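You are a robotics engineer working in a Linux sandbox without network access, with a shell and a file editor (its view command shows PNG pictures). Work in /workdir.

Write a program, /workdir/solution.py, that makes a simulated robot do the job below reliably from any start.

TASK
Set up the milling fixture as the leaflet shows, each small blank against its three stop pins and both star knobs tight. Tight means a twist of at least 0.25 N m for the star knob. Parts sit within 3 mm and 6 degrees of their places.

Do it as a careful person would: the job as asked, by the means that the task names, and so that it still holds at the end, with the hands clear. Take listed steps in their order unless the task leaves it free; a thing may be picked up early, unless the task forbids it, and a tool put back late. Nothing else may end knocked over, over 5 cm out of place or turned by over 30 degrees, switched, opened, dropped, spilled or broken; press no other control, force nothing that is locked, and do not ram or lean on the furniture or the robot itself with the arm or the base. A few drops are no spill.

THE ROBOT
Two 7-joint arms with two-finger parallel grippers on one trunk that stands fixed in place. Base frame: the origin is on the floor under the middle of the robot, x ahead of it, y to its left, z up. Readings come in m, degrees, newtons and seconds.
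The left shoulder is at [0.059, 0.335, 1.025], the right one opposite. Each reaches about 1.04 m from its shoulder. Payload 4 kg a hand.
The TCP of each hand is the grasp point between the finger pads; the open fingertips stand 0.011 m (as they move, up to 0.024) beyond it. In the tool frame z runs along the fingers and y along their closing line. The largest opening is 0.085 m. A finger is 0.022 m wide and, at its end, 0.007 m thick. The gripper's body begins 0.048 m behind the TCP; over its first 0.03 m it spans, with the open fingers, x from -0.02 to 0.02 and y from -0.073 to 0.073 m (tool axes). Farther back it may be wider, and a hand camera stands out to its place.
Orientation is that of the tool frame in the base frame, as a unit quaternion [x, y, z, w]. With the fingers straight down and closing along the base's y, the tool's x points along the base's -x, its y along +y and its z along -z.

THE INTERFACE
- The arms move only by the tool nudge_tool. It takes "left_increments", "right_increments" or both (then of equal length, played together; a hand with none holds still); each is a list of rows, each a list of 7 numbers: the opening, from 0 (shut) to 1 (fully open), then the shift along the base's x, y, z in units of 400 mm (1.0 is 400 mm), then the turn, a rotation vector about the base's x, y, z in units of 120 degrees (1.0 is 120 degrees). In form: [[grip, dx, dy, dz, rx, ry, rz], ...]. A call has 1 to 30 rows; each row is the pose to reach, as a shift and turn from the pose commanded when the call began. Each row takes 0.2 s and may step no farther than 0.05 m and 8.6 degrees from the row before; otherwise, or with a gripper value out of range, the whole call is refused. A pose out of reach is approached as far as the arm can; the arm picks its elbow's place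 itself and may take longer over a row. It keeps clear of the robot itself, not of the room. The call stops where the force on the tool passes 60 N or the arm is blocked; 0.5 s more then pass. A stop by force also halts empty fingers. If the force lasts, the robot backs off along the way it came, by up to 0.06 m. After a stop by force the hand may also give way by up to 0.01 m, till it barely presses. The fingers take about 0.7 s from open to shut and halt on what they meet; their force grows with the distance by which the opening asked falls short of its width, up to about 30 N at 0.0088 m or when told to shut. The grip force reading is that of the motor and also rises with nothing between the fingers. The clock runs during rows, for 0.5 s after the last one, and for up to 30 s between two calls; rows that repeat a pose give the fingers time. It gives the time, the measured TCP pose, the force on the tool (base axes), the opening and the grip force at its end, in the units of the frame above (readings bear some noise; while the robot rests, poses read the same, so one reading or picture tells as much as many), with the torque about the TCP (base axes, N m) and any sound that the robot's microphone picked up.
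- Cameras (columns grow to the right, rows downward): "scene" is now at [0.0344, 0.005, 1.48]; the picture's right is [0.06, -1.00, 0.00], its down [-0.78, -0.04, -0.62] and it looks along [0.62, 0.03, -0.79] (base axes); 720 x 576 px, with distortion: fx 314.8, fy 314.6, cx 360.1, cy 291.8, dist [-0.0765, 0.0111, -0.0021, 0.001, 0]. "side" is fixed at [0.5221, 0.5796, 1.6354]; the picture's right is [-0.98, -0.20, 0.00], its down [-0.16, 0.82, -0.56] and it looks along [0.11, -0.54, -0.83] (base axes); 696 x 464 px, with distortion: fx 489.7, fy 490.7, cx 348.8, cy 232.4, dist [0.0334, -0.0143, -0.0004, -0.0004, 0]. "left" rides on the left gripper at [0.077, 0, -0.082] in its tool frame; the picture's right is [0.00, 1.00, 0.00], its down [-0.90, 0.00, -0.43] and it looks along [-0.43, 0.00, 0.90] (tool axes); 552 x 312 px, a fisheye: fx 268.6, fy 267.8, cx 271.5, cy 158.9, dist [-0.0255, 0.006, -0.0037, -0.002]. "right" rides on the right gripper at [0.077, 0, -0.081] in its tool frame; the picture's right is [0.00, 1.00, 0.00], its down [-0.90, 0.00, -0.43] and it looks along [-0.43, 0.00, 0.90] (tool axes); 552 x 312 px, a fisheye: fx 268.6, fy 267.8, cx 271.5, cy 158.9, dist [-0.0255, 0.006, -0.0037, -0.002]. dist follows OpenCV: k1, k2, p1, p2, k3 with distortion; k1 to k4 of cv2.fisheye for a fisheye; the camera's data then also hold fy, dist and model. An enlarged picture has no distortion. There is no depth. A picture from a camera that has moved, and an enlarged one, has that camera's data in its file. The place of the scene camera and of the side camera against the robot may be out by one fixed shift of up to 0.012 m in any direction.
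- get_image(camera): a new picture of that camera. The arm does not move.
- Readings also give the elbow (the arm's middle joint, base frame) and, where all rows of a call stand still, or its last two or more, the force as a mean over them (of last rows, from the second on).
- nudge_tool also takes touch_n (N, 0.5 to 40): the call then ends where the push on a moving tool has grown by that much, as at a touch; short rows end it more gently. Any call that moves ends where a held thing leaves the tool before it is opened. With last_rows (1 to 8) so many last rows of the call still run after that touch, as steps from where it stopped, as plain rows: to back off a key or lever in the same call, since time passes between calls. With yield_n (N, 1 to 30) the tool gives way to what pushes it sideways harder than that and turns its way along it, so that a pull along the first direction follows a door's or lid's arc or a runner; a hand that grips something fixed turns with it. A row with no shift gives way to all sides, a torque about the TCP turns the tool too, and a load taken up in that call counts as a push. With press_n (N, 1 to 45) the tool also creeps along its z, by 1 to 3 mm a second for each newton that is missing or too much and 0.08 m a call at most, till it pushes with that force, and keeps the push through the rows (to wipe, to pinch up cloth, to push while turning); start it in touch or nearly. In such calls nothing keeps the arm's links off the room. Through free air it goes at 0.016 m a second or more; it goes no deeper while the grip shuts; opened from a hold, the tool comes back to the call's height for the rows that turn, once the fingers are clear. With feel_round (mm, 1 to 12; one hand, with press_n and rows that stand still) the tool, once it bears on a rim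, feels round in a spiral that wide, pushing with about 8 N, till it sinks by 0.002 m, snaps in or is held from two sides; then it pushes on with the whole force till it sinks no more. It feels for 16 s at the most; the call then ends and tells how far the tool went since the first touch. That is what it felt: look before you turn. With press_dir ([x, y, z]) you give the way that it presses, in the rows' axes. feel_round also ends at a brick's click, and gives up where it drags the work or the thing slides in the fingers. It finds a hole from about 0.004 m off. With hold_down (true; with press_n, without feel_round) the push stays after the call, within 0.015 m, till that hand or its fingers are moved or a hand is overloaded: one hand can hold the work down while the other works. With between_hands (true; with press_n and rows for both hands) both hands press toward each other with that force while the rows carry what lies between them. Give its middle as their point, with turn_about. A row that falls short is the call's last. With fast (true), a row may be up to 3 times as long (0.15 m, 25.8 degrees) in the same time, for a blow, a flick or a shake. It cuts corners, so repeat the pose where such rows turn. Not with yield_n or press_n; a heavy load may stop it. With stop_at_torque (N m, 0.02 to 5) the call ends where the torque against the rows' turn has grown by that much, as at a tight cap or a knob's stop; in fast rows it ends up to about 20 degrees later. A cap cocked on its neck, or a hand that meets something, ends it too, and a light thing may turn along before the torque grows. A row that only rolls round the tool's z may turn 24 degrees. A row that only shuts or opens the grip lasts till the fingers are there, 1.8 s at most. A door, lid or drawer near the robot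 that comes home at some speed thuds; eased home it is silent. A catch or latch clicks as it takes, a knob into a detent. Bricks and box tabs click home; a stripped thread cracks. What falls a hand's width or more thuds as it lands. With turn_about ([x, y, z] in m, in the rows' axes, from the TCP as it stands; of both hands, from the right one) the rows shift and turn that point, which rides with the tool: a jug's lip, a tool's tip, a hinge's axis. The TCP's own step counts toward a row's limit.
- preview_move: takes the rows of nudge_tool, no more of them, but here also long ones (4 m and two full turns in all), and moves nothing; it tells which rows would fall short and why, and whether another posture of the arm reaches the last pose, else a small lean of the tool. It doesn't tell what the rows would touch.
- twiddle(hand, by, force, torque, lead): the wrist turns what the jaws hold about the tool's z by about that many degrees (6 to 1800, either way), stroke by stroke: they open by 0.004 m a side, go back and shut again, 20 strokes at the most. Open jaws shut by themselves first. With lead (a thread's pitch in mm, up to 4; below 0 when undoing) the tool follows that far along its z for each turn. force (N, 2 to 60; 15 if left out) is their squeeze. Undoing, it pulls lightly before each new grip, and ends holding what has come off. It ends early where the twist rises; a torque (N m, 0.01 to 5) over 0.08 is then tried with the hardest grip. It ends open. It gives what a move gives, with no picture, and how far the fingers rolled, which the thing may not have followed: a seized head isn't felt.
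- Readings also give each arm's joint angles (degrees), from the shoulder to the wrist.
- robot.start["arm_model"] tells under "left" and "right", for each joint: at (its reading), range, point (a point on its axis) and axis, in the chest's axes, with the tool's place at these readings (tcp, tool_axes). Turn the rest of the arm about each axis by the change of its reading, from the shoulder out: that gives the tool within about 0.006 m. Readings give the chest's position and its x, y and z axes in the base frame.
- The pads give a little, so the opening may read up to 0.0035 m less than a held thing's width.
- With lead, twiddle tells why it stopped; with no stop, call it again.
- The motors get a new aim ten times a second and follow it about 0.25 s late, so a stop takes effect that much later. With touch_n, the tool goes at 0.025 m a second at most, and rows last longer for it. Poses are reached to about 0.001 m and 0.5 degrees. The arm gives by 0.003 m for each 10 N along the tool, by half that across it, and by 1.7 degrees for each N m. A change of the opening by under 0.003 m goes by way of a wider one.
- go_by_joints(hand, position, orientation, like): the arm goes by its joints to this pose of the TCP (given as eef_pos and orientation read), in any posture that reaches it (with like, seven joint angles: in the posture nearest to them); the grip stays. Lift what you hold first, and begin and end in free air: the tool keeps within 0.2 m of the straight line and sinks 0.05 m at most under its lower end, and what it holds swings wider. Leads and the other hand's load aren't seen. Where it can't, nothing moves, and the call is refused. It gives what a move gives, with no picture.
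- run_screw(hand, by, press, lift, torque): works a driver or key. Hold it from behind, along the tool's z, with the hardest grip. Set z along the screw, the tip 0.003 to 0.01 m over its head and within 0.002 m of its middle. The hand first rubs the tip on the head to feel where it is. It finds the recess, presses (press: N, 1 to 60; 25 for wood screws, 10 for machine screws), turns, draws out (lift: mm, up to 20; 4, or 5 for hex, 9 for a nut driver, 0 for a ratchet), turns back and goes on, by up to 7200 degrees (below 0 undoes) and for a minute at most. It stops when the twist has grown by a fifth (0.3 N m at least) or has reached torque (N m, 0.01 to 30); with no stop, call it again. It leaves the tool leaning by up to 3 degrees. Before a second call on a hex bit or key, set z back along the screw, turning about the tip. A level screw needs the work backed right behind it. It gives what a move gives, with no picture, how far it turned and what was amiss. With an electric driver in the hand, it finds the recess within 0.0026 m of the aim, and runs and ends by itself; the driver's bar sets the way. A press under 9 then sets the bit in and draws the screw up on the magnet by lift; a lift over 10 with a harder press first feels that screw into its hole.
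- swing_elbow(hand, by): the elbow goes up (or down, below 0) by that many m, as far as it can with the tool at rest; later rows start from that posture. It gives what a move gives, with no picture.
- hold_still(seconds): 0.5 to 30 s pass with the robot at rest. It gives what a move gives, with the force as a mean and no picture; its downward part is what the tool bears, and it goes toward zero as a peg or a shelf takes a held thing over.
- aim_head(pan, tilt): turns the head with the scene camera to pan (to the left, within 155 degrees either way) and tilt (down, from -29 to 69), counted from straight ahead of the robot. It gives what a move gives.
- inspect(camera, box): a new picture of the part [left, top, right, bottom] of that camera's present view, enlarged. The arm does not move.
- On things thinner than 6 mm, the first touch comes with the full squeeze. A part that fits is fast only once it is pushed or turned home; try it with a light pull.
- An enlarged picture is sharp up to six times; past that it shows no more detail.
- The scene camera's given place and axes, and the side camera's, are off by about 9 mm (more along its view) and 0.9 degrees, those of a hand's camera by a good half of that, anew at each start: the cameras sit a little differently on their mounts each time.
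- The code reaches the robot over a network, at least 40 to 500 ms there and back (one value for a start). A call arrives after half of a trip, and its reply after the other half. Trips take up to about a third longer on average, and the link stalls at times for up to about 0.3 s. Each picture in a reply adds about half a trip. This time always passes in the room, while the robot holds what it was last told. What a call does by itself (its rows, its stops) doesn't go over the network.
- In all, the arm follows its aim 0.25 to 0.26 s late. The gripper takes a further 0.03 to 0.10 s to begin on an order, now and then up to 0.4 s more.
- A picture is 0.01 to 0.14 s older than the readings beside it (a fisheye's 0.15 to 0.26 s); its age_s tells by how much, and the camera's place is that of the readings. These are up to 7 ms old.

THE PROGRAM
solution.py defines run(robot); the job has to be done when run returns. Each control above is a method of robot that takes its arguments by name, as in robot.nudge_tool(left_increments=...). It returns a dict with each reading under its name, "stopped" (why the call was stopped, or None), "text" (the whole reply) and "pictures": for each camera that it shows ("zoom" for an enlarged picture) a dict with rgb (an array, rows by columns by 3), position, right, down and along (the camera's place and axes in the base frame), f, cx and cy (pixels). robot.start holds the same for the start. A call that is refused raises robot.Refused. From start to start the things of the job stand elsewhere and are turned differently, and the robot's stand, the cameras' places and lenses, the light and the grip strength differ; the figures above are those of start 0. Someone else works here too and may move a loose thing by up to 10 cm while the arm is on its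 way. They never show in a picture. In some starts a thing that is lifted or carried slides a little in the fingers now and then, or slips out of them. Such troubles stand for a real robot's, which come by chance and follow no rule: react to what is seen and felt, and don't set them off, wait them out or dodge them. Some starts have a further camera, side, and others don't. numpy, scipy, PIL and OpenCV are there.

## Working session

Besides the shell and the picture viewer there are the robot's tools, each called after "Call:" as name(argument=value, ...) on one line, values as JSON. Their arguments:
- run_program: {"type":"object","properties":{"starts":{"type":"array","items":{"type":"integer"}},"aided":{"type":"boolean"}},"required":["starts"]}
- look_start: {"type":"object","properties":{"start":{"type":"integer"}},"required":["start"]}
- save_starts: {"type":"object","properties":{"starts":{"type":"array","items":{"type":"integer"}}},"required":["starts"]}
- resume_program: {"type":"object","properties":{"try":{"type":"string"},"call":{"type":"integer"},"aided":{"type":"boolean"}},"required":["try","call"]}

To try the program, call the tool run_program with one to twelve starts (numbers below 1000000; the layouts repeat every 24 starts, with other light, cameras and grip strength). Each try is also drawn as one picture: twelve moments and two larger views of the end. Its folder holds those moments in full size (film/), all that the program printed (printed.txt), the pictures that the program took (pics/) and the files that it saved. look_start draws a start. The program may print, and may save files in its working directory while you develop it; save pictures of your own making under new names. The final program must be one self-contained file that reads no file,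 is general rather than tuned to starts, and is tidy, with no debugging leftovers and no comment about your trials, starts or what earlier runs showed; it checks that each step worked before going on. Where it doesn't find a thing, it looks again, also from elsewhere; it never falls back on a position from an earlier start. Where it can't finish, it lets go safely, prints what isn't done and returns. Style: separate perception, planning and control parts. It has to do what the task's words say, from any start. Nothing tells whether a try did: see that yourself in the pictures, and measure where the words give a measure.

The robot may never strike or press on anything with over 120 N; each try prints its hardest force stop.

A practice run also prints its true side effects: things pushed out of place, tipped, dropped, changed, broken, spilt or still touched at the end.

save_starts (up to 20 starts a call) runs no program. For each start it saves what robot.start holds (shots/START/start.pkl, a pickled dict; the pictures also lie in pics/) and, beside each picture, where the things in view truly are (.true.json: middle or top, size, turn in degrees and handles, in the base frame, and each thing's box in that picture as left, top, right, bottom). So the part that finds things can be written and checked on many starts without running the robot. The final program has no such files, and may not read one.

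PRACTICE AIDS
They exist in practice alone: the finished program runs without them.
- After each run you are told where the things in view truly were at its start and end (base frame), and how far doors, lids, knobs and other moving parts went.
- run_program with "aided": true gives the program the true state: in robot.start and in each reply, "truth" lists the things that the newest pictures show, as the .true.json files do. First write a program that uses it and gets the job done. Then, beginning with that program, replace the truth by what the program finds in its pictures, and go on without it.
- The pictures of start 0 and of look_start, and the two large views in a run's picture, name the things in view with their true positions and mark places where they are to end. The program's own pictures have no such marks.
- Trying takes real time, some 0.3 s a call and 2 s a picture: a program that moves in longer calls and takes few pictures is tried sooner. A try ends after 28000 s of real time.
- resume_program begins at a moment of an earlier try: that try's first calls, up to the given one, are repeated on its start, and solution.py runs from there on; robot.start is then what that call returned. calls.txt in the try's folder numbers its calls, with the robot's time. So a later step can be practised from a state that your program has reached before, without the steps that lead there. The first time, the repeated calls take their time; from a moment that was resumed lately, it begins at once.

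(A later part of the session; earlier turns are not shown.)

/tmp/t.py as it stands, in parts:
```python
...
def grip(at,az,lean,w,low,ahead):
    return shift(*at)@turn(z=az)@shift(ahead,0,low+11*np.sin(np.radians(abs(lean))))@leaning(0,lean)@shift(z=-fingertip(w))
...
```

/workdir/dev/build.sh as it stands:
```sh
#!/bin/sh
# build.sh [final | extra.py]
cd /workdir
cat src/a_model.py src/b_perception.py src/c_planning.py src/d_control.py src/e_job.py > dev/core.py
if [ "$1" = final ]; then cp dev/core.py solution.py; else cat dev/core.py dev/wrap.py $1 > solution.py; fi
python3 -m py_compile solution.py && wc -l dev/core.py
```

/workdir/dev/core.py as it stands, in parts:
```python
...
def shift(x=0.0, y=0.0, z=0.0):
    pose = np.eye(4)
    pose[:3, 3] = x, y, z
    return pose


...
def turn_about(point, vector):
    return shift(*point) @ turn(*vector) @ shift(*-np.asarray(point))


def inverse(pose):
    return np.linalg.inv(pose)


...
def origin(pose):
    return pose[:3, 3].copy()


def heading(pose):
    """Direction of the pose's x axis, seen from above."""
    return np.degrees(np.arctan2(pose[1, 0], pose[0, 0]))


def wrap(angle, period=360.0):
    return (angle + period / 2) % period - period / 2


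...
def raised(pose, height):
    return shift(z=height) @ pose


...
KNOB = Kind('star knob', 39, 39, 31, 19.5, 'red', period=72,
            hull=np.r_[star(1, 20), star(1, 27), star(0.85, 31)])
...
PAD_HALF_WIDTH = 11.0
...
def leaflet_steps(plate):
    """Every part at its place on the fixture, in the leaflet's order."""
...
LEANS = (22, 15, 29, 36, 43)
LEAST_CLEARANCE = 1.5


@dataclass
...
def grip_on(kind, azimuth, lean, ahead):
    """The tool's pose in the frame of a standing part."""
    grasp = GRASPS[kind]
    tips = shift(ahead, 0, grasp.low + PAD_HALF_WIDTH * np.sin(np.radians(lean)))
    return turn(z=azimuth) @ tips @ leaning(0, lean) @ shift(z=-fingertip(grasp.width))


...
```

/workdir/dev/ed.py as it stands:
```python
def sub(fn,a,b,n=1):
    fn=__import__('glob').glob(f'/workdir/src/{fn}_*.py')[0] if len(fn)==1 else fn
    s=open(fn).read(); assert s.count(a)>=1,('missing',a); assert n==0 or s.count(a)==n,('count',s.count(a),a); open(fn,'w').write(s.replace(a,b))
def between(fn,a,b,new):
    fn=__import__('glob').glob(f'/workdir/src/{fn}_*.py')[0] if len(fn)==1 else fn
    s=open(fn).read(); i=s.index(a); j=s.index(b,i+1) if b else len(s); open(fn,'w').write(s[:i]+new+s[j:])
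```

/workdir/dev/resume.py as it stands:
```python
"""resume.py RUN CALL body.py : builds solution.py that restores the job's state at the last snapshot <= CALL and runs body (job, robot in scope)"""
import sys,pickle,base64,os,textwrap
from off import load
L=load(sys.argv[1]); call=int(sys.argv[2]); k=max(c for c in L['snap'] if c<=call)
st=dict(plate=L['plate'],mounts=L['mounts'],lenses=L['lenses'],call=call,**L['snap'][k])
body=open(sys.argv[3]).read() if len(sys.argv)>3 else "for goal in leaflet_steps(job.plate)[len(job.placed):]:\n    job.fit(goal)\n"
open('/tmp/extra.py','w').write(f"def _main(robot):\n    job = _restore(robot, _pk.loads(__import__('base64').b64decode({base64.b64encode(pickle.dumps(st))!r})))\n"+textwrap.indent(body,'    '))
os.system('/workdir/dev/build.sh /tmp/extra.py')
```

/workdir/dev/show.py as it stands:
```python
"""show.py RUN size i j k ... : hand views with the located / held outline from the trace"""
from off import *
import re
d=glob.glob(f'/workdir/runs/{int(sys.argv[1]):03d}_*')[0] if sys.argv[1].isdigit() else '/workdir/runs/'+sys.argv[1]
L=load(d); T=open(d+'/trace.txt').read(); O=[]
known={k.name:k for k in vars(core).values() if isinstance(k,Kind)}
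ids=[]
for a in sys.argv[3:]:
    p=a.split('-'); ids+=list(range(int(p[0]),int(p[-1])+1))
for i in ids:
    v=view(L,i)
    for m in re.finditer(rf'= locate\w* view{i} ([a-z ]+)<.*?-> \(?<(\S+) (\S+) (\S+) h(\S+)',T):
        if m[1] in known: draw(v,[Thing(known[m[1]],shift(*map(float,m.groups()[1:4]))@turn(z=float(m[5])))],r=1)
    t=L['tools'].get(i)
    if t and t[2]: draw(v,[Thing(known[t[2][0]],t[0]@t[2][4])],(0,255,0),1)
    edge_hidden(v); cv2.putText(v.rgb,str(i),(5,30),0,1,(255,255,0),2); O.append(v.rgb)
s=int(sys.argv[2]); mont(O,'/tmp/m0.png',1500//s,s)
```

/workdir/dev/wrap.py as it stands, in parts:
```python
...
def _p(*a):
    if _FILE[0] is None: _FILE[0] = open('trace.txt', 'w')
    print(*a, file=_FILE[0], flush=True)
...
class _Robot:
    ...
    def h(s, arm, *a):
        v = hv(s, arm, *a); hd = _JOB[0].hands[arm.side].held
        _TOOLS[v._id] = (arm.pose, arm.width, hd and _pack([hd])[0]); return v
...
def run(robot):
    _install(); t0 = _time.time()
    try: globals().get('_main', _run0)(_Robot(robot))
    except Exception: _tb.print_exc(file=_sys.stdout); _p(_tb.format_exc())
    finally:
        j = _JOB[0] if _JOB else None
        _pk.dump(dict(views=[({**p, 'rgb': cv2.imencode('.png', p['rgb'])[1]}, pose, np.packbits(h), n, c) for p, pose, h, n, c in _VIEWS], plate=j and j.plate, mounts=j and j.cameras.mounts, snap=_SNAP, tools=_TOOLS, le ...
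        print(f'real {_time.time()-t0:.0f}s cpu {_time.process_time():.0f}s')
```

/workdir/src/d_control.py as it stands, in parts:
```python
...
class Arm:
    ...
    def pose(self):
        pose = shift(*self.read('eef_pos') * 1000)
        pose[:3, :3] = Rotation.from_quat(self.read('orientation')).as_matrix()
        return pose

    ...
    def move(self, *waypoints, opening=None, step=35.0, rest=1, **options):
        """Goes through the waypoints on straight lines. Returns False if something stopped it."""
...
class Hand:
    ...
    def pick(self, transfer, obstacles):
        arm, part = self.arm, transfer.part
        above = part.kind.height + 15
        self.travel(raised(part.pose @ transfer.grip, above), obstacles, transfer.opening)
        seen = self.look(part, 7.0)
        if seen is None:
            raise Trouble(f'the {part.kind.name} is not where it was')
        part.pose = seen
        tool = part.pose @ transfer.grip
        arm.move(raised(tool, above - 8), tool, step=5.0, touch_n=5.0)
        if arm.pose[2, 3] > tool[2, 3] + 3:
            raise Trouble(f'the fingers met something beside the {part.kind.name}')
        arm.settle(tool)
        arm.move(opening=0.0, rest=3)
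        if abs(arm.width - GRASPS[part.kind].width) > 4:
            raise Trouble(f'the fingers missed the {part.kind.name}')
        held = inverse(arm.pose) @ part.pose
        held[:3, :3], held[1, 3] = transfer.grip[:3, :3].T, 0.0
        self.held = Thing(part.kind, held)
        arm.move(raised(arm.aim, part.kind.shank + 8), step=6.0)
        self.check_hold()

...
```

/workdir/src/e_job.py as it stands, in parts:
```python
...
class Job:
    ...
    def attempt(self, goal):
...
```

```bash
cd /workdir && python3 - <<'E'
import sys; sys.path.insert(0,'dev')
from ed import *
sub('dev/wrap.py',"except Exception: _tb.print_exc(file=_sys.stdout); _p(_tb.format_exc())","except Exception as e: print('CRASH', repr(e)[:100]); _p(_tb.format_exc())")
E
sed -n '/snapshot .* 12$/,/Traceback/p' runs/011_start1/trace.txt | grep -v 'truth \(rest\|stop\)\|>> bring\|>> lower\|survey' | sed "s/{'touch_n': \([0-9.]*\)}/tn\1/; s/ T \[[^]]*\]//; s/ t[0-9.]* \([lr]\) / \1/" | cut -c1-200 | awk '/snapshot .* 13$/{s=1} /snapshot .* 14$/{s=0} /snapshot .* 15$/{s=1} /snapshot .* 16$/{s=0} /snapshot .* 17$/{s=1} /snapshot .* 18$/{s=0} !s || /locate|snapshot/'
```

```text
## snapshot 204 12
>> fit small blank<725.8 83.9 777.0 h0.0 t0.0>
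205 r n16 g19 d[-187.2 -414.6  154.6]  <500.0 -449.7 1001.9 h-14.8 t15.2> F [-0.9 -0.4  0.5] w19.4/0 q [-22, 12, -8, 102, 2, 49, -2]  
>> pick Transfer('left', small blank<727.0 210.4 740.5 h1.8 t0.0>, <0.3 0.0 28.2 h0.0 t15.0>, 55, <725.8 83.9 777.0 h0.0 t0.0>, 0.94) [33]
206 l n13 g55 d[ 227.3 -239.7 -196. ]  <727.7 209.8 802.2 h1.8 t15.3> F [ 0.7 -0.  -0.3] w55.7/0 q [14, 53, 6, 70, -2, 41, -12]  
      truth small blank [0.811, 0.199, 0.75] yaw -87.0 tilt 0 
  = locate view52 small blank<727.0 210.4 740.5 h1.8 t0.0> 7.00 6.00 -> (<727.9 206.2 740.5 h4.4 t0.0>, 0.02) 0.1s
!! pick Trouble the small blank is not where it was
208 l n13 g55 d[-227.3  239.7  196.5]  <501.6 448.5 1001.6 h15.0 t15.1> F [-0.4  0.6  0.2] w55.7/0 q [-7, 12, 9, 103, -3, 49, 3]  
>> pick Transfer('right', small blank<731.3 -173.8 740.5 h174.0 t0.0>, <-3.7 -0.0 28.6 h180.0 t22.0>, 60, <725.8 83.9 777.0 h-180.0 t0.0>, 2.46) [33]
211 r n14 g60 d[ 235.   275.8 -196.1]  <734.1 -174.4 803.9 h-6.0 t21.9> F [0.4 0.1 0.3] w59.4/0 q [15, 52, -2, 74, 18, 33, -35]  
  = locate view55 small blank<731.3 -173.8 740.5 h174.0 t0.0> 7.00 6.00 -> (<730.7 -174.3 740.5 h173.9 t0.0>, 1.00) 0.1s
213 r n9 g60 d[ -0.5  -0.5 -35. ] tn5.0 <734.1 -175.2 768.8 h-6.0 t21.9> F [0.3 0.9 0.3] w59.4/0   
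214 r n3 g0 d[0. 0. 0.]  <734.5 -175.2 769.6 h-5.9 t22.1> F [-0.3 -0.1  0.3] w44.1/42   
215 r n3 g0 d[0. 0. 8.]  <734.6 -174.6 777.5 h-5.9 t22.1> F [ 0.4 -0.5 -2.1] w44.1/43   
      truth small blank [0.731, -0.174, 0.758] yaw -96.0 tilt 0 
216 r n14 g0 d[ -7.2 256.2  55.9]  <727.4 82.7 833.8 h0.1 t22.1> F [ 0.4  0.4 -3.5] w44.1/42 q [36, 65, -2, 38, 17, 59, -43]  
      truth small blank [0.723, 0.083, 0.814] yaw -90.0 tilt 0 
      truth small blank [0.724, 0.083, 0.816] yaw -90.0 tilt 0 
  = locate_in_hand view56 <727.4 82.7 833.8 h0.1 t22.1> small blank<-14.5 0.0 25.5 h180.0 t22.0> -> (<-0.1 -0.2 0.5 h-0.0 t0.7>, 0.96) 0.0s
218 r n3 g0 d[ 0.  0. -7.] tn4.0 <726.9 82.2 825.7 h0.1 t22.0> F [ 0.3  0.5 -2.4] w44.1/42   
      truth small blank [0.723, 0.082, 0.806] yaw -90.0 tilt 0 
219 r n2 g0 d[ 0.3 -0.6  0.3]  <727.4 81.2 826.2 h0.1 t22.0> F [ 0.1  0.9 -2.7] w44.1/42   
      truth small blank [0.723, 0.081, 0.807] yaw -90.0 tilt 0 
220 r n11 g0 d[  0.    0.  -21.1] tn3.0 <727.6 80.5 805.7 h0.1 t22.0> F [-0.2 -0.1 -2.3] w44.1/43   
      truth small blank [0.723, 0.08, 0.786] yaw -90.0 tilt 0 
  = lower  776.03 3.00 -> 0.60 0.0s
221 r n9 g0 d[4. 4. 0.]  <730.8 84.8 805.5 h0.0 t22.0> F [-1.7 -1.8  0.6] w44.1/43   
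      truth small blank [0.727, 0.085, 0.786] yaw -90.0 tilt 0 
222 r n4 g0 d[-0.7 -0.   0.2]  <730.8 84.8 805.5 h0.1 t22.0> F [-0.8 -0.6 -0.3] w44.1/42   
223 r n3 g51 d[0. 0. 0.]  <730.8 84.8 805.5 h0.1 t22.0> F [0.1 0.1 0.1] w51.1/0   
224 r n5 g51 d[ 0.  0. 35.]  <730.1 84.0 839.0 h0.1 t22.0> F [-0.2  0.   0.2] w51.1/0   
  = locate view57 small blank<725.8 83.9 777.0 h0.0 t0.0> 4.00 6.00 -> (<727.4 85.0 777.0 h-0.4 t0.0>, 0.74) 0.0s
## snapshot 225 13
  = locate view58 small blank<812.4 199.7 740.5 h2.8 t0.0> 7.00 6.00 -> (<812.1 198.9 740.5 h2.9 t0.0>, 1.00) 0.1s
  = locate_in_hand view59 <729.7 -2.2 834.0 h0.1 t15.2> small blank<-13.5 0.0 25.6 h-0.0 t15.0> -> (<0.0 -0.2 0.0 h0.0 t0.2>, 0.87) 0.0s
  = locate view60 small blank<725.8 -4.1 777.0 h0.0 t0.0> 4.00 6.00 -> (<727.6 -5.5 777.0 h-0.4 t0.0>, 0.78) 0.0s
## snapshot 240 14
>> fit bridge clamp<757.8 39.9 797.0 h90.0 t0.0>
>> pick Transfer('left', bridge clamp<755.6 302.4 740.5 h24.9 t0.0>, <-7.7 0.0 29.0 h0.0 t29.0>, 40, <757.8 39.9 797.0 h-90.0 t0.0>, 2.67) [33]
241 l n14 g40 d[ 14.8 304.5 -41.4]  <748.5 298.8 798.5 h24.8 t28.9> F [ 0.4  0.1 -0.3] w40.3/0 q [21, 53, 21, 81, 0, 23, -36]  
  = locate view61 bridge clamp<755.6 302.4 740.5 h24.9 t0.0> 7.00 6.00 -> (<754.3 301.0 740.5 h24.7 t0.0>, 0.78) 0.1s
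243 l n8 g40 d[ -1.3  -1.3 -29. ] tn5.0 <747.0 297.7 770.1 h24.8 t28.9> F [0.1 0.  0.4] w40.3/0   
244 l n3 g0 d[0. 0. 0.]  <747.0 297.8 770.4 h24.8 t28.9> F [0.1 0.2 0.1] w23.7/43   
245 l n3 g0 d[0. 0. 8.]  <747.6 297.9 778.1 h24.8 t28.9> F [ 0.  -0.6  0. ] w23.7/43   
      truth bridge clamp [0.754, 0.301, 0.755] yaw 25.0 tilt 0 
246 l n20 g0 d[  10.6 -249.9   85.6]  <758.2 47.6 864.1 h-89.8 t29.0> F [ 0.1  0.2 -1.1] w23.7/43 q [4, 74, -41, 23, 12, 78, 73]  
      truth bridge clamp [0.758, 0.04, 0.841] yaw -90.0 tilt 0 
  = locate_in_hand view62 <758.2 47.6 864.1 h-89.8 t29.0> bridge clamp<-7.5 0.0 30.0 h-0.0 t29.0> -> (<0.1 1.0 -1.6 h0.0 t0.9>, 0.85) 0.0s
248 l n3 g0 d[-0.1  0.  -7.1] tn4.0 <758.8 47.4 856.6 h-89.8 t29.0> F [ 0.7  0.1 -1.9] w23.7/43   
      truth bridge clamp [0.759, 0.04, 0.833] yaw -90.0 tilt 0 
249 l n2 g0 d[-0.8  0.4 -0.2]  <757.8 48.7 856.5 h-89.8 t29.1> F [-0.1  0.5 -0.3] w23.7/43   
250 l n2 g0 d[ 0.  -0.6 -0.1]  <757.3 47.3 856.5 h-90.3 t29.1> F [ 0.2 -0.1 -1.1] w23.7/43   
      truth bridge clamp [0.757, 0.04, 0.833] yaw -90.0 tilt 0 
251 l n14 g0 d[  0.    0.  -29.9] tn6.0 <756.4 47.8 826.6 h-90.3 t29.1> F [-0.  -0.3 -0.7] w23.7/43 q [3, 76, -41, 27, 12, 74, 75]  
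      truth bridge clamp [0.756, 0.04, 0.803] yaw -90.0 tilt 0 
  = lower  796.73 6.00 -> 0.02 0.0s
252 l n3 g31 d[0. 0. 0.]  <756.4 47.8 826.6 h-90.3 t29.1> F [-0.1  0.1 -0.3] w30.3/0   
253 l n5 g31 d[ 0.  0. 29.]  <757.0 48.5 854.1 h-90.3 t29.1> F [ 0.1 -0.3  0.1] w30.3/0   
  = locate view63 bridge clamp<757.8 39.9 797.0 h90.0 t0.0> 4.00 6.00 -> (<757.5 40.4 797.0 h89.8 t0.0>, 0.99) 0.0s
## snapshot 254 15
  = locate view64 bridge clamp<902.8 -215.0 740.5 h164.0 t0.0> 7.00 6.00 -> (<900.9 -215.5 740.5 h164.1 t0.0>, 0.78) 0.1s
  = locate_in_hand view65 <692.9 17.6 861.4 h89.6 t35.8> bridge clamp<0.7 0.0 36.4 h180.0 t36.0> -> (<0.1 0.8 -0.0 h0.0 t0.7>, 0.79) 0.0s
  = locate view66 bridge clamp<693.8 39.9 797.0 h90.0 t0.0> 4.00 6.00 -> (<694.3 40.3 797.0 h91.0 t0.0>, 0.96) 0.0s
## snapshot 267 16
>> fit thick washer<757.8 39.9 811.0 h0.0 t0.0>
268 r n18 g31 d[-194.  -467.9  144.6]  <501.2 -451.5 1000.8 h-14.9 t15.1> F [-0.1 -1.1  0.1] w31.0/0 q [-33, 14, -22, 102, 7, 49, -6]  
269 rgo_by_joints n1 g0 d[0 0 0]  <500.0 -449.9 999.6 h-14.9 t15.1> F [-0.7 -0.1 -0.1] w31.0/0 q [-15, 12, 0, 103, 0, 49, 1]  
>> pick Transfer('left', thick washer<568.6 83.2 752.5 h77.9 t0.0>, <0.0 5.0 23.4 h-90.0 t22.0>, 39, <757.8 39.9 811.0 h60.0 t0.0>, 0.08) [33]
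270 l n15 g39 d[  63.8 -365.5 -203.9]  <565.1 86.6 796.0 h-11.9 t21.8> F [ 0.3 -0.3 -0.3] w39.9/0 q [29, 40, 0, 105, 25, 14, -41]  
  = locate view67 thick washer<568.6 83.2 752.5 h77.9 t0.0> 7.00 6.00 -> (<568.3 82.7 752.5 h77.9 t0.0>, 0.85) 0.0s
272 l n6 g39 d[ -0.5  -0.9 -20. ] tn5.0 <563.6 84.8 775.2 h-11.9 t21.7> F [ 0.7 -0.1 -0.6] w39.9/0   
273 l n2 g39 d[-0.1 -0.8  0.6]  <563.4 82.8 777.1 h-12.3 t22.2> F [-0.1 -0.7 -0.1] w39.9/0   
274 l n2 g39 d[ 0.   0.8 -0.9]  <563.1 84.0 775.8 h-12.3 t22.2> F [ 0.6 -0.5 -0.3] w39.9/0   
275 l n3 g0 d[0. 0. 0.]  <563.1 84.0 775.9 h-12.3 t22.2> F [-0.2 -0.   0.1] w26.0/43   
276 l n3 g0 d[0. 0. 8.]  <564.1 84.4 782.9 h-12.3 t22.2> F [-0.7  0.2 -0.1] w26.0/43   
      truth thick washer [0.569, 0.083, 0.762] yaw -102.0 tilt 1 
277 l n12 g0 d[189.8 -41.4  73.4]  <751.9 42.7 856.4 h-29.8 t22.2> F [ 0.3 -0.1 -0.2] w26.0/43   
      truth thick washer [0.756, 0.04, 0.835] yaw -120.0 tilt 1 
  = locate_in_hand view68 <751.9 42.7 856.4 h-29.8 t22.2> thick washer<-3.8 0.0 23.7 h-90.0 t22.0> -> (<0.2 -0.8 2.8 h-0.0 t1.8>, 0.72) 0.0s
279 l n3 g0 d[ 0.2 -0.  -6.9] tn4.0 <752.5 43.2 849.7 h-29.8 t22.2> F [0.  0.6 0.3] w26.0/42   
      truth thick washer [0.757, 0.041, 0.828] yaw -120.0 tilt 1 
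280 l n2 g0 d[ 0.6 -0.5  0.2]  <753.8 41.7 850.3 h-29.8 t22.2> F [0.8 0.5 0.3] w26.0/43   
      truth thick washer [0.758, 0.039, 0.829] yaw -120.0 tilt 1 
281 l n2 g0 d[-0.5  0.7 -0.3]  <752.4 42.4 849.6 h-30.4 t21.7> F [-0.3 -0.2  0.9] w26.0/43   
282 l n2 g0 d[0.7 0.1 0.3]  <753.4 42.9 850.4 h-30.4 t21.8> F [0.6 0.3 0. ] w26.0/43   
283 l n7 g0 d[  0.   0. -12.] tn6.0 <753.7 42.5 838.5 h-30.0 t22.1> F [-0.1 -0.1  0.1] w26.0/43   
      truth thick washer [0.758, 0.04, 0.817] yaw -120.0 tilt 0 
  = lower  815.03 6.00 -> 0.09 0.0s
284 l n3 g33 d[0. 0. 0.]  <753.8 42.5 838.7 h-30.0 t22.1> F [-0.3 -0.1  0. ] w32.5/0   
      truth thick washer [0.757, 0.04, 0.812] yaw -120.0 tilt 0 
285 l n4 g33 d[ 0.  0. 20.]  <753.5 42.0 859.0 h-30.0 t22.1> F [0. 0. 0.] w32.5/0   
  = locate view69 thick washer<757.8 39.9 811.0 h0.0 t0.0> 4.00 6.00 -> (<758.0 39.8 811.0 h0.0 t0.0>, 0.88) 0.0s
## snapshot 286 17
  = locate view70 thick washer<556.4 26.5 752.5 h77.9 t0.0> 7.00 6.00 -> (<556.3 26.1 752.5 h77.9 t0.0>, 0.72) 0.0s
  = locate_in_hand view71 <688.7 41.9 857.0 h-29.9 t21.8> thick washer<-4.8 0.0 24.0 h-90.0 t22.0> -> (<0.1 -0.9 3.0 h-0.0 t1.4>, 0.74) 0.0s
  = locate view72 thick washer<693.8 39.9 811.0 h0.0 t0.0> 4.00 6.00 -> (<694.2 39.9 811.0 h0.0 t0.0>, 0.75) 0.0s
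## snapshot 298 18
>> fit star knob<757.8 39.9 816.0 h0.0 t0.0>
299 l n16 g33 d[-190.1  407.6  140.8]  <500.7 449.4 998.9 h15.2 t15.0> F [-0.2 -0.1  0.2] w32.8/0 q [-27, 13, -15, 102, 5, 49, -4]  
300 lgo_by_joints n1 g0 d[0 0 0]  <499.9 449.9 1000.1 h15.2 t15.0> F [0.1 0.  1. ] w32.8/0 q [-15, 12, 0, 103, 0, 49, 0]  
>> pick Transfer('right', star knob<547.1 -102.8 740.5 h-41.9 t0.0>, <-2.8 -3.8 38.6 h54.0 t22.0>, 52, <757.8 39.9 816.0 h-24.0 t0.0>, 0.06) [33]
301 r n14 g52 d[  42.5  346.1 -174.5]  <543.0 -102.6 824.1 h12.1 t22.0> F [-0.3  0.4 -0.6] w52.0/0 q [31, 35, 4, 110, 16, 14, -32]  
  = locate view73 star knob<547.1 -102.8 740.5 h-41.9 t0.0> 7.00 36.00 -> (<546.4 -103.4 740.5 h-43.2 t0.0>, 0.83) 0.1s
303 r n11 g52 d[ -0.8  -0.6 -45.8] tn5.0 <542.2 -104.1 780.2 h10.8 t22.0> F [ 0.4 -0.6  0.8] w52.0/0   
304 r n2 g52 d[-0.4 -0.1 -0.9]  <541.2 -104.8 779.1 h10.6 t22.0> F [-0.3 -0.2  1. ] w52.0/0   
305 r n3 g0 d[0. 0. 0.]  <541.2 -104.7 779.5 h10.6 t22.0> F [-0.3 -0.3  0.3] w35.9/43   
306 r n3 g0 d[0. 0. 8.]  <541.8 -105.2 787.1 h10.6 t22.0> F [ 0.6 -0.1  0. ] w35.9/43   
307 r n14 g0 d[211.8 141.8  85.8]  <752.3 36.6 872.2 h29.8 t22.3> F [ 0.2  0.1 -0.5] w35.9/43 q [23, 60, -12, 44, 12, 53, -3]  
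  = locate_in_hand view74 <752.3 36.6 872.2 h29.8 t22.3> star knob<-9.7 0.0 38.1 h56.0 t22.0> -> (<2.3 0.8 -0.2 h-0.1 t5.5>, 0.95) 0.0s
309 r n3 g0 d[ 0.1  0.1 -7. ] tn4.0 <753.3 37.1 866.5 h29.8 t22.3> F [ 0.2  0.1 -0.2] w35.9/43   
310 r n2 g0 d[-0.   0.1 -0.8]  <753.7 38.0 865.2 h30.2 t21.7> F [-1.   0.  -0.1] w35.9/43   
311 r n2 g0 d[-0.4 -0.6  0.2]  <752.9 36.9 864.9 h30.2 t21.7> F [-0.3 -0.1  0.3] w35.9/43   
312 r n7 g0 d[  0.    0.  -10.2] tn6.0 <752.5 38.6 862.4 h30.3 t21.8> F [0.3 2.2 0.1] w35.9/43  STOP touch 
  = lower  815.73 6.00 -> 7.67 0.0s
!! fit Trouble knob
Traceback (most recent call last):
```

```bash
cd /workdir && grep -B6 -A4 'bring Slipped' runs/011_start3/trace.txt | cut -c1-260; head -32 runs/011_start0/trace.txt | grep -v truth | cut -c1-220; for s in 1 3 5 8 9; do echo $s; grep 'locate_in_hand' runs/011_start$s/trace.txt | sed 's/.*-> (<//; s/ h[-0-9.]*//; s/) .*//' | tr '\n' '|'; echo; done
```

```text
64 t118.6 l  n5 g0 d[ 0.   0.  19.5]  <631.2 270.1 806.9 h-3.1 t22.1> F [-0.6 -0.2 -0.5] T [0.01, -0.02, -0.01] w15.7/38   
      truth rest button [0.589, 0.261, 0.759] yaw -79.0 tilt 0 
      truth rest button [0.634, 0.27, 0.778] yaw -79.0 tilt 1 
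>> bring <688.5 0.2 765.6 h120.0 t0.0> [32]
65 t122.5 l  n16 g0 d[  54.9 -270.3    8.9]  <686.3 -0.1 814.7 h15.1 t22.1> F [ 0.1  0.  -0.2] T [0.01, 0.01, 0.01] w0.2/31 q [44, 57, 21, 62, -1, 46, -49]  
      truth rest button [0.689, 0.0, 0.765] yaw -56.0 tilt 0 
!! bring Slipped a part slipped out of the fingers
66 t123.4 l  n19 g0 d[-186.5  450.3  184.6]  <686.5 -0.2 815.0 h15.1 t22.2> F [ 1.4 -0.2  0.9] T [-0.02, 0.03, -0.01] w0.2/30 q [44, 57, 21, 62, -1, 46, -49] STOP the held thing left the tool 
!! fit Trouble the left hand was stopped on its way
Traceback (most recent call last):
  File "solution.py", line 1043, in fit
>> turn_hands_round
1 t5.6 l  n25 g85 d[ 21.  193.5 -31.3]  <499.8 449.9 1000.4 h14.7 t15.1> F [ 0.9  0.9 -0.5] T [0.0, -0.02, 0.03] w85.3/0 q [-3, 12, 14, 103, -5, 49, 5]  
2 t11.2 r  n25 g85 d[  59.8 -316.5  -72. ]  <499.7 -450.0 1000.1 h-15.0 t15.1> F [ 0.1  0.6 -0.4] T [-0.01, -0.02, 0.0] w85.1/0 q [-12, 12, 4, 103, -1, 49, 1]  
>> measure_plate
4 t15.0 l  n15 g85 d[ 234.1 -331.   -81.9]  <733.8 117.5 917.7 h-0.0 t25.1> F [ 0.1 -0.3 -0.3] T [-0.03, -0.01, 0.01] w85.3/0 q [27, 44, 11, 69, 0, 42, -20]  
6 t18.4 l  n13 g85 d[ 10.4 -36.2 -28.3]  <744.4 82.6 890.3 h-79.8 t29.8> F [ 0.   0.3 -0.2] T [-0.01, 0.01, 0.03] w85.3/0 q [-2, 62, -32, 45, 1, 64, 68]  
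8 t21.5 l  n11 g85 d[-31.3 -34.1   7.5]  <713.7 48.4 897.8 h-25.2 t9.9> F [-0.2  0.3  0. ] T [-0.01, 0.01, -0.03] w85.3/0   
10 t23.6 l  n6 g85 d[ 13.6 -62.4  18.8]  <726.3 -14.0 916.4 h-10.1 t28.0> F [0.6 0.1 0. ] T [0.03, -0.03, -0.02] w85.3/0   
12 t26.1 l  n8 g85 d[ -4.1  37.2 -24. ]  <722.5 23.4 892.5 h29.9 t33.3> F [0.1 0.2 0. ] T [-0.02, -0.02, -0.03] w85.3/0   
14 t29.0 l  n10 g85 d[-8.  48.4 -7.2]  <714.8 72.3 885.6 h-20.1 t40.0> F [-0.2 -0.2 -0.1] T [-0.01, 0.01, -0.01] w85.3/0   
16 t32.6 l  n14 g85 d[-214.6  378.2  114.9]  <499.8 451.2 1000.3 h15.1 t14.8> F [-0.1 -0.7  0.4] T [0.02, 0.02, -0.01] w85.3/0 q [-23, 13, -9, 102, 2, 49, -2]  
  = calibrate_hands [6] <752.1 49.0 765.0 h0.0 t0.0> -> (<724.8 38.8 764.9 h0.1 t0.0>, {'left': '<1.6 1.4 -0.3 h0.1 t0.8>'}, 0.11) 0.0s
17 t36.6 r  n17 g85 d[206.9 418.8 -82. ]  <706.2 -30.6 917.9 h0.1 t25.0> F [-0.   0.3 -0. ] T [0.02, -0.01, 0.01] w85.1/0 q [32, 46, 3, 65, 13, 47, -37]  
19 t40.1 r  n13 g85 d[ 10.4  36.3 -28.4]  <717.3 4.9 889.1 h79.9 t30.3> F [-0.2  0.3 -0.1] T [-0.01, 0.02, 0.03] w85.1/0 q [2, 63, -42, 48, 12, 59, 56]  
21 t43.2 r  n11 g85 d[-31.4  34.1   7.7]  <685.8 39.6 897.2 h25.1 t10.1> F [0.1 0.1 0.4] T [0.02, -0.04, -0.01] w85.1/0   
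23 t45.4 r  n6 g85 d[13.7 62.4 18.8]  <698.9 101.5 917.1 h10.0 t27.8> F [ 0.2 -0.1  0. ] T [-0.01, -0.03, -0.02] w85.1/0   
1
-0.9 0.3 -0.4 t1.8>, 0.91|-0.8 0.8 -0.4 t2.1>, 0.91|-1.0 0.9 -0.3 t2.3>, 0.91|-0.2 0.2 -0.1 t0.8>, 1.00|-0.1 0.0 0.1 t0.9>, 1.00|-0.4 0.2 -0.4 t0.9>, 0.98|-0.6 0.2 -4.5 t2.8>, 0.85|-1.6 -0.4 -1.2 t3.4>, 0.80|-0.8 1.7 -7.7 t3.6>, 0.76|-0.2 0.0 0.4 t1.3>, 0.66|-0.4 1.6 -8.2 t3.8>, 0.77|-0.9 0.9 -6.0 t4.0>, 0.76|-0.1 -0.2 0.5 t0.7>, 0.96|0.0 -0.2 0.0 t0.2>, 0.87|0.1 1.0 -1.6 t0.9>, 0.85|0.1 0.8 -0.0 t0.7>, 0.79|0.2 -0.8 2.8 t1.8>, 0.72|0.1 -0.9 3.0 t1.4>, 0.74|2.3 0.8 -0.2 t5.5>, 0.95|
3
0.6 -0.1 0.0 t0.8>, 1.00|0.4 -0.2 -0.3 t1.6>, 0.98|
5
0.6 0.1 0.2 t0.7>, 0.92|-0.1 0.4 0.0 t0.8>, 0.89|-0.1 0.1 -0.4 t0.6>, 0.94|-0.8 -0.2 0.0 t0.5>, 1.00|-1.3 0.8 -1.0 t2.0>, 0.89|-0.6 0.1 -0.2 t0.3>, 1.00|-2.3 -0.5 12.7 t5.7>, 0.72|0.7 0.5 -3.7 t1.1>, 0.65|1.9 -4.6 14.7 t0.2>, 0.67|0.7 -0.4 1.8 t0.7>, 0.73|0.6 -0.8 1.4 t0.5>, 0.73|0.7 0.3 0.9 t0.3>, 0.74|0.8 0.1 -1.4 t0.5>, 0.90|0.7 -0.1 -0.6 t2.0>, 0.97|0.7 -1.4 -1.0 t1.3>, 0.88|0.1 0.7 -0.3 t0.8>, 0.93|0.3 0.1 0.6 t0.5>, 0.74|0.1 -1.9 3.7 t1.1>, 0.80|1.9 1.9 -0.2 t6.6>, 1.00|
8
-0.1 0.5 -0.2 t0.6>, 1.00|-0.3 0.5 -0.4 t0.0>, 1.00|-0.1 -0.2 0.3 t0.1>, 0.96|0.6 -0.0 0.2 t0.4>, 0.92|1.2 0.4 -0.4 t0.5>, 0.94|0.7 0.2 0.1 t0.1>, 1.00|0.1 -0.6 -1.0 t0.8>, 0.88|-0.4 -1.2 0.7 t0.7>, 0.94|0.6 -0.9 0.4 t3.1>, 0.73|-0.8 -1.9 3.6 t0.7>, 0.77|-0.7 -1.1 2.4 t0.8>, 0.68|0.3 -0.4 0.0 t1.8>, 0.63|-0.1 0.2 -0.1 t1.0>, 0.82|0.3 -0.5 -0.8 t0.6>, 0.83|0.8 -0.9 -0.7 t1.2>, 0.86|-0.6 0.7 0.0 t0.3>, 0.89|0.2 0.6 0.1 t2.9>, 0.81|0.2 -0.8 2.9 t1.5>, 0.86|1.9 0.9 -0.2 t5.6>, 0.93|
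9
-0.5 -0.5 -0.7 t1.4>, 0.86|-0.2 -0.4 0.2 t0.7>, 0.87|0.1 0.2 -0.2 t0.2>, 1.00|-0.4 0.7 -0.4 t1.2>, 0.95|-1.2 0.4 -0.3 t1.2>, 0.96|-0.6 0.2 -0.2 t1.2>, 0.95|-1.0 -0.8 -5.5 t7.5>, 0.82|-1.3 0.3 15.1 t3.6>, 0.78|-0.6 -0.2 -0.9 t1.4>, 0.78|-0.5 0.3 -2.0 t1.3>, 0.75|-0.8 0.6 -0.9 t1.2>, 0.73|-0.8 -0.3 -0.1 t0.6>, 0.66|-0.0 0.5 0.2 t0.2>, 0.75|0.0 0.5 -1.1 t1.7>, 0.90|1.6 -0.9 -0.4 t1.1>, 0.86|0.8 0.3 0.2 t0.1>, 0.92|-0.3 -0.3 1.9 t2.8>, 0.84|-0.9 -0.7 2.6 t1.7>, 0.80|0.7 -1.7 0.1 t2.4>, 0.93|
```

```bash
cd /workdir/dev && python3 show.py 011_start1 375 34-36 41 56 57 60 62 63 68 69 74
```

```text
(no output)
```

View /tmp/m0.png

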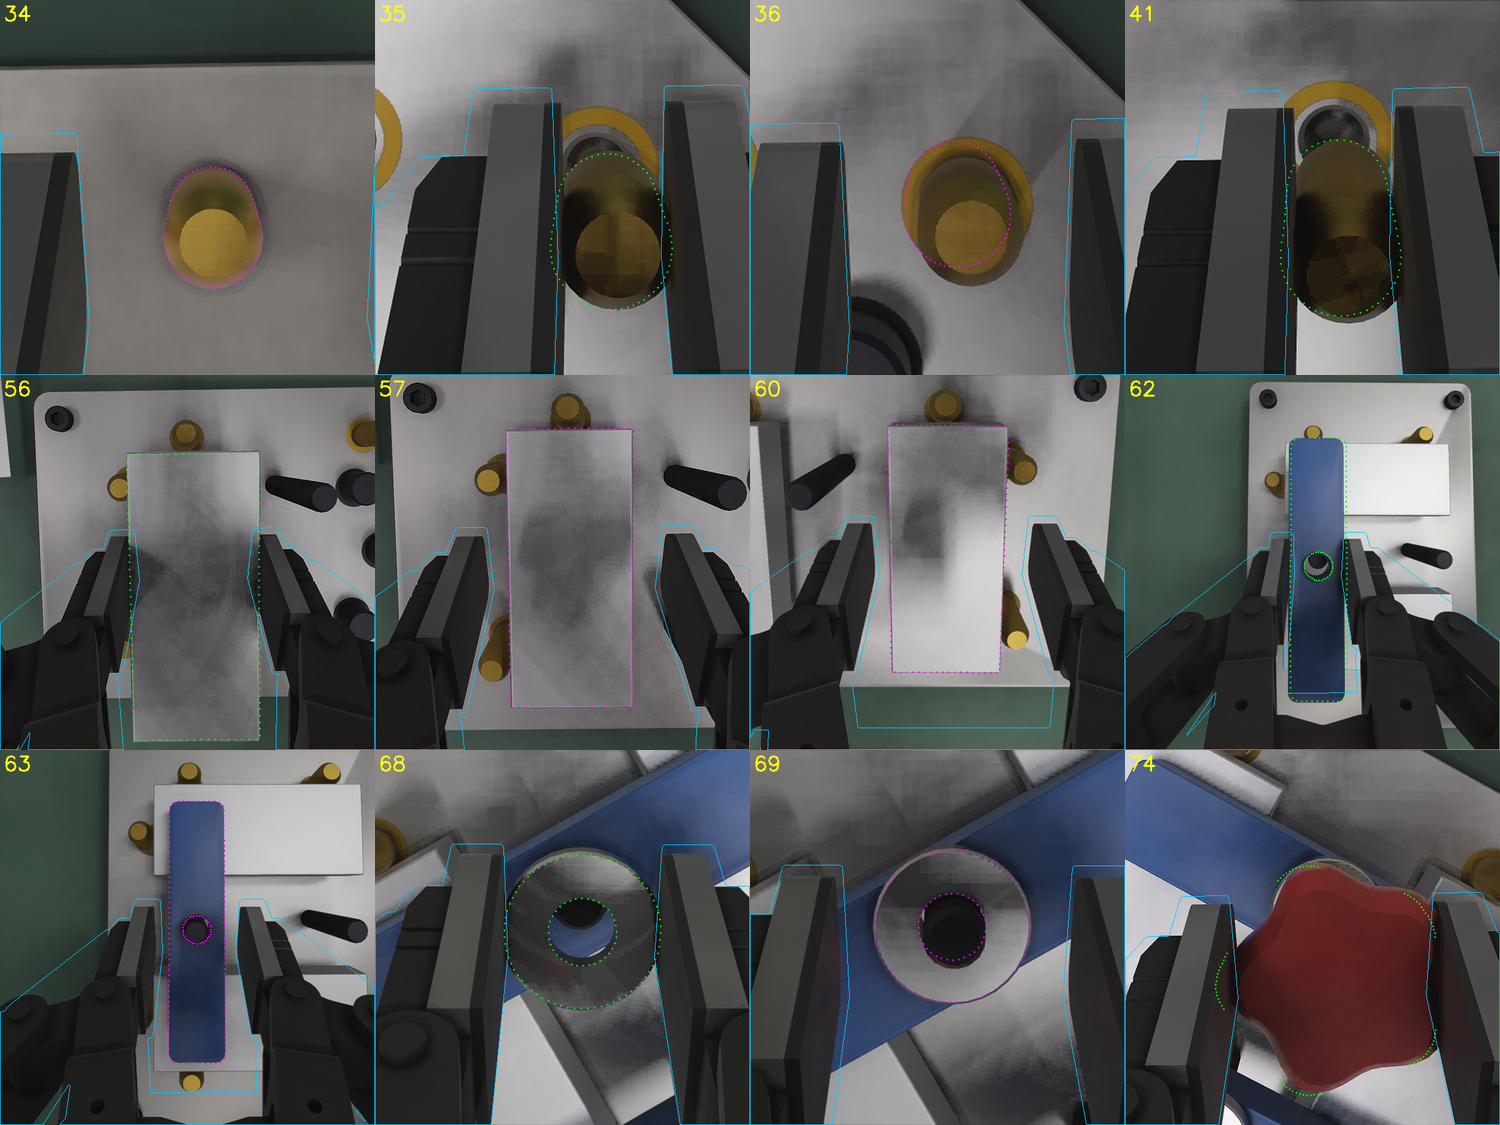

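```bash
cd /workdir/dev && python3 - <<'E'
from ed import *
sub('c',"""    tips = shift(ahead, 0, grasp.low + PAD_HALF_WIDTH * np.sin(np.radians(lean)))
""","""    aside = LOBE_EXCESS / 2 * np.cos(np.radians(5 * (azimuth + 90))) if kind is KNOB else 0.0
    tips = shift(ahead, aside, grasp.low + PAD_HALF_WIDTH * np.sin(np.radians(lean)))
""")
sub('c',"LEAST_CLEARANCE = 1.5\n","LEAST_CLEARANCE = 1.5\nLOBE_EXCESS = 2.8               # a knob's lobe stands this much farther out than the flat opposite\n")
sub('d',"""        held = inverse(arm.pose) @ part.pose
        held[:3, :3], held[1, 3] = transfer.grip[:3, :3].T, 0.0
""","""        held = inverse(transfer.grip)
        held[[0, 2], 3] = (inverse(arm.pose) @ part.pose)[[0, 2], 3]
""")
E
cat > /tmp/body.py <<'E'
goal = leaflet_steps(job.plate)[18]
try: job.attempt(goal)
except Trouble: pass
hand = [h for h in job.hands.values() if h.held][0]; arm = hand.arm
axis = origin(goal.pose)
def arc(by): 
    n = int(abs(by) / 8) + 1
    return [turn_about(axis, (0, 0, by * (k + 1) / n)) @ arm.aim for k in range(n)]
def where(): return origin(arm.pose @ hand.held.pose) - axis
by = -36
for k in range(32):
    ok = arm.move(*arc(by), press_n=3.0, press_dir=[0, 0, -1], stop_at_torque=0.3, rest=2)
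    _p('   stroke', k, where(), heading(arm.pose))
    if not ok: break
    arm.aim = raised(arm.aim, arm.pose[2, 3] - arm.aim[2, 3])
    arm.move(opening=50, rest=2)
    w = where(); arm.move(*[shift(-w[0]/2, -w[1]/2) @ p for p in arc(72)])
    arm.move(opening=0, rest=2)
    by = -72
E
python3 resume.py ../runs/011_start1 298 /tmp/body.py
```

```text
1089 dev/core.py
```

Call:
resume_program(try="011_start1", call=298, aided=true)

```text
start 1: the program ran to its end; ended at 632 s after 64 calls; force stops 0; side effects: fx clamp0 is still touched; fx knob1 is still touched; picture: runs/012_start1/film.png
truly, at the start (base frame, m): rest button middle [0.583, 0.357, 0.759], turned -94.0 degrees; rest button middle [0.579, 0.311, 0.759], turned -94.0 degrees; rest button middle [0.576, 0.265, 0.759], turned -94.0 degrees; rest button middle [0.629, 0.353, 0.759], turned -94.0 degrees; rest button middle [0.625, 0.308, 0.759], turned -94.0 degrees; rest button middle [0.622, 0.262, 0.759], turned -94.0 degrees; stop pin middle [0.562, -0.176, 0.767], turned -80.0 degrees; stop pin middle [0.57, -0.221, 0.767], turned -80.0 degrees; stop pin middle [0.578, -0.267, 0.767], turned -80.0 degrees; stop pin middle [0.607, -0.168, 0.767], turned -80.0 degrees; stop pin middle [0.615, -0.213, 0.767], turned -80.0 degrees; stop pin middle [0.624, -0.259, 0.767], turned -80.0 degrees; small blank middle [0.726, 0.21, 0.75], turned -88.0 degrees; bridge clamp middle [0.753, 0.302, 0.747], turned 25.0 degrees; thick washer middle [0.568, 0.083, 0.754], turned -102.0 degrees; small blank middle [0.73, -0.174, 0.75], turned -96.0 degrees
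truly, at the end (base frame, m): rest button middle [0.689, 0.08, 0.765], turned -105.0 degrees; rest button middle [0.723, -0.014, 0.765], turned -75.0 degrees; rest button middle [0.755, 0.08, 0.765], turned -120.0 degrees; rest button middle [0.723, 0.094, 0.765], turned -120.0 degrees; rest button middle [0.755, 0.0, 0.765], turned -75.0 degrees; rest button middle [0.689, 0.0, 0.764], turned -75.0 degrees; stop pin middle [0.689, -0.033, 0.773], turned -31.0 degrees; stop pin middle [0.782, -0.004, 0.773], turned -59.0 degrees; stop pin middle [0.759, -0.033, 0.773], turned -76.0 degrees; stop pin middle [0.759, 0.113, 0.773], turned -43.0 degrees; stop pin middle [0.782, 0.084, 0.773], turned -47.0 degrees; stop pin middle [0.689, 0.113, 0.773], turned -43.0 degrees; small blank middle [0.726, -0.005, 0.786], turned -90.0 degrees; bridge clamp middle [0.757, 0.04, 0.798], turned -160.0 degrees; thick washer middle [0.757, 0.04, 0.808], turned 170.0 degrees; small blank middle [0.726, 0.085, 0.786], turned -90.0 degrees
real 98s cpu 1s
```

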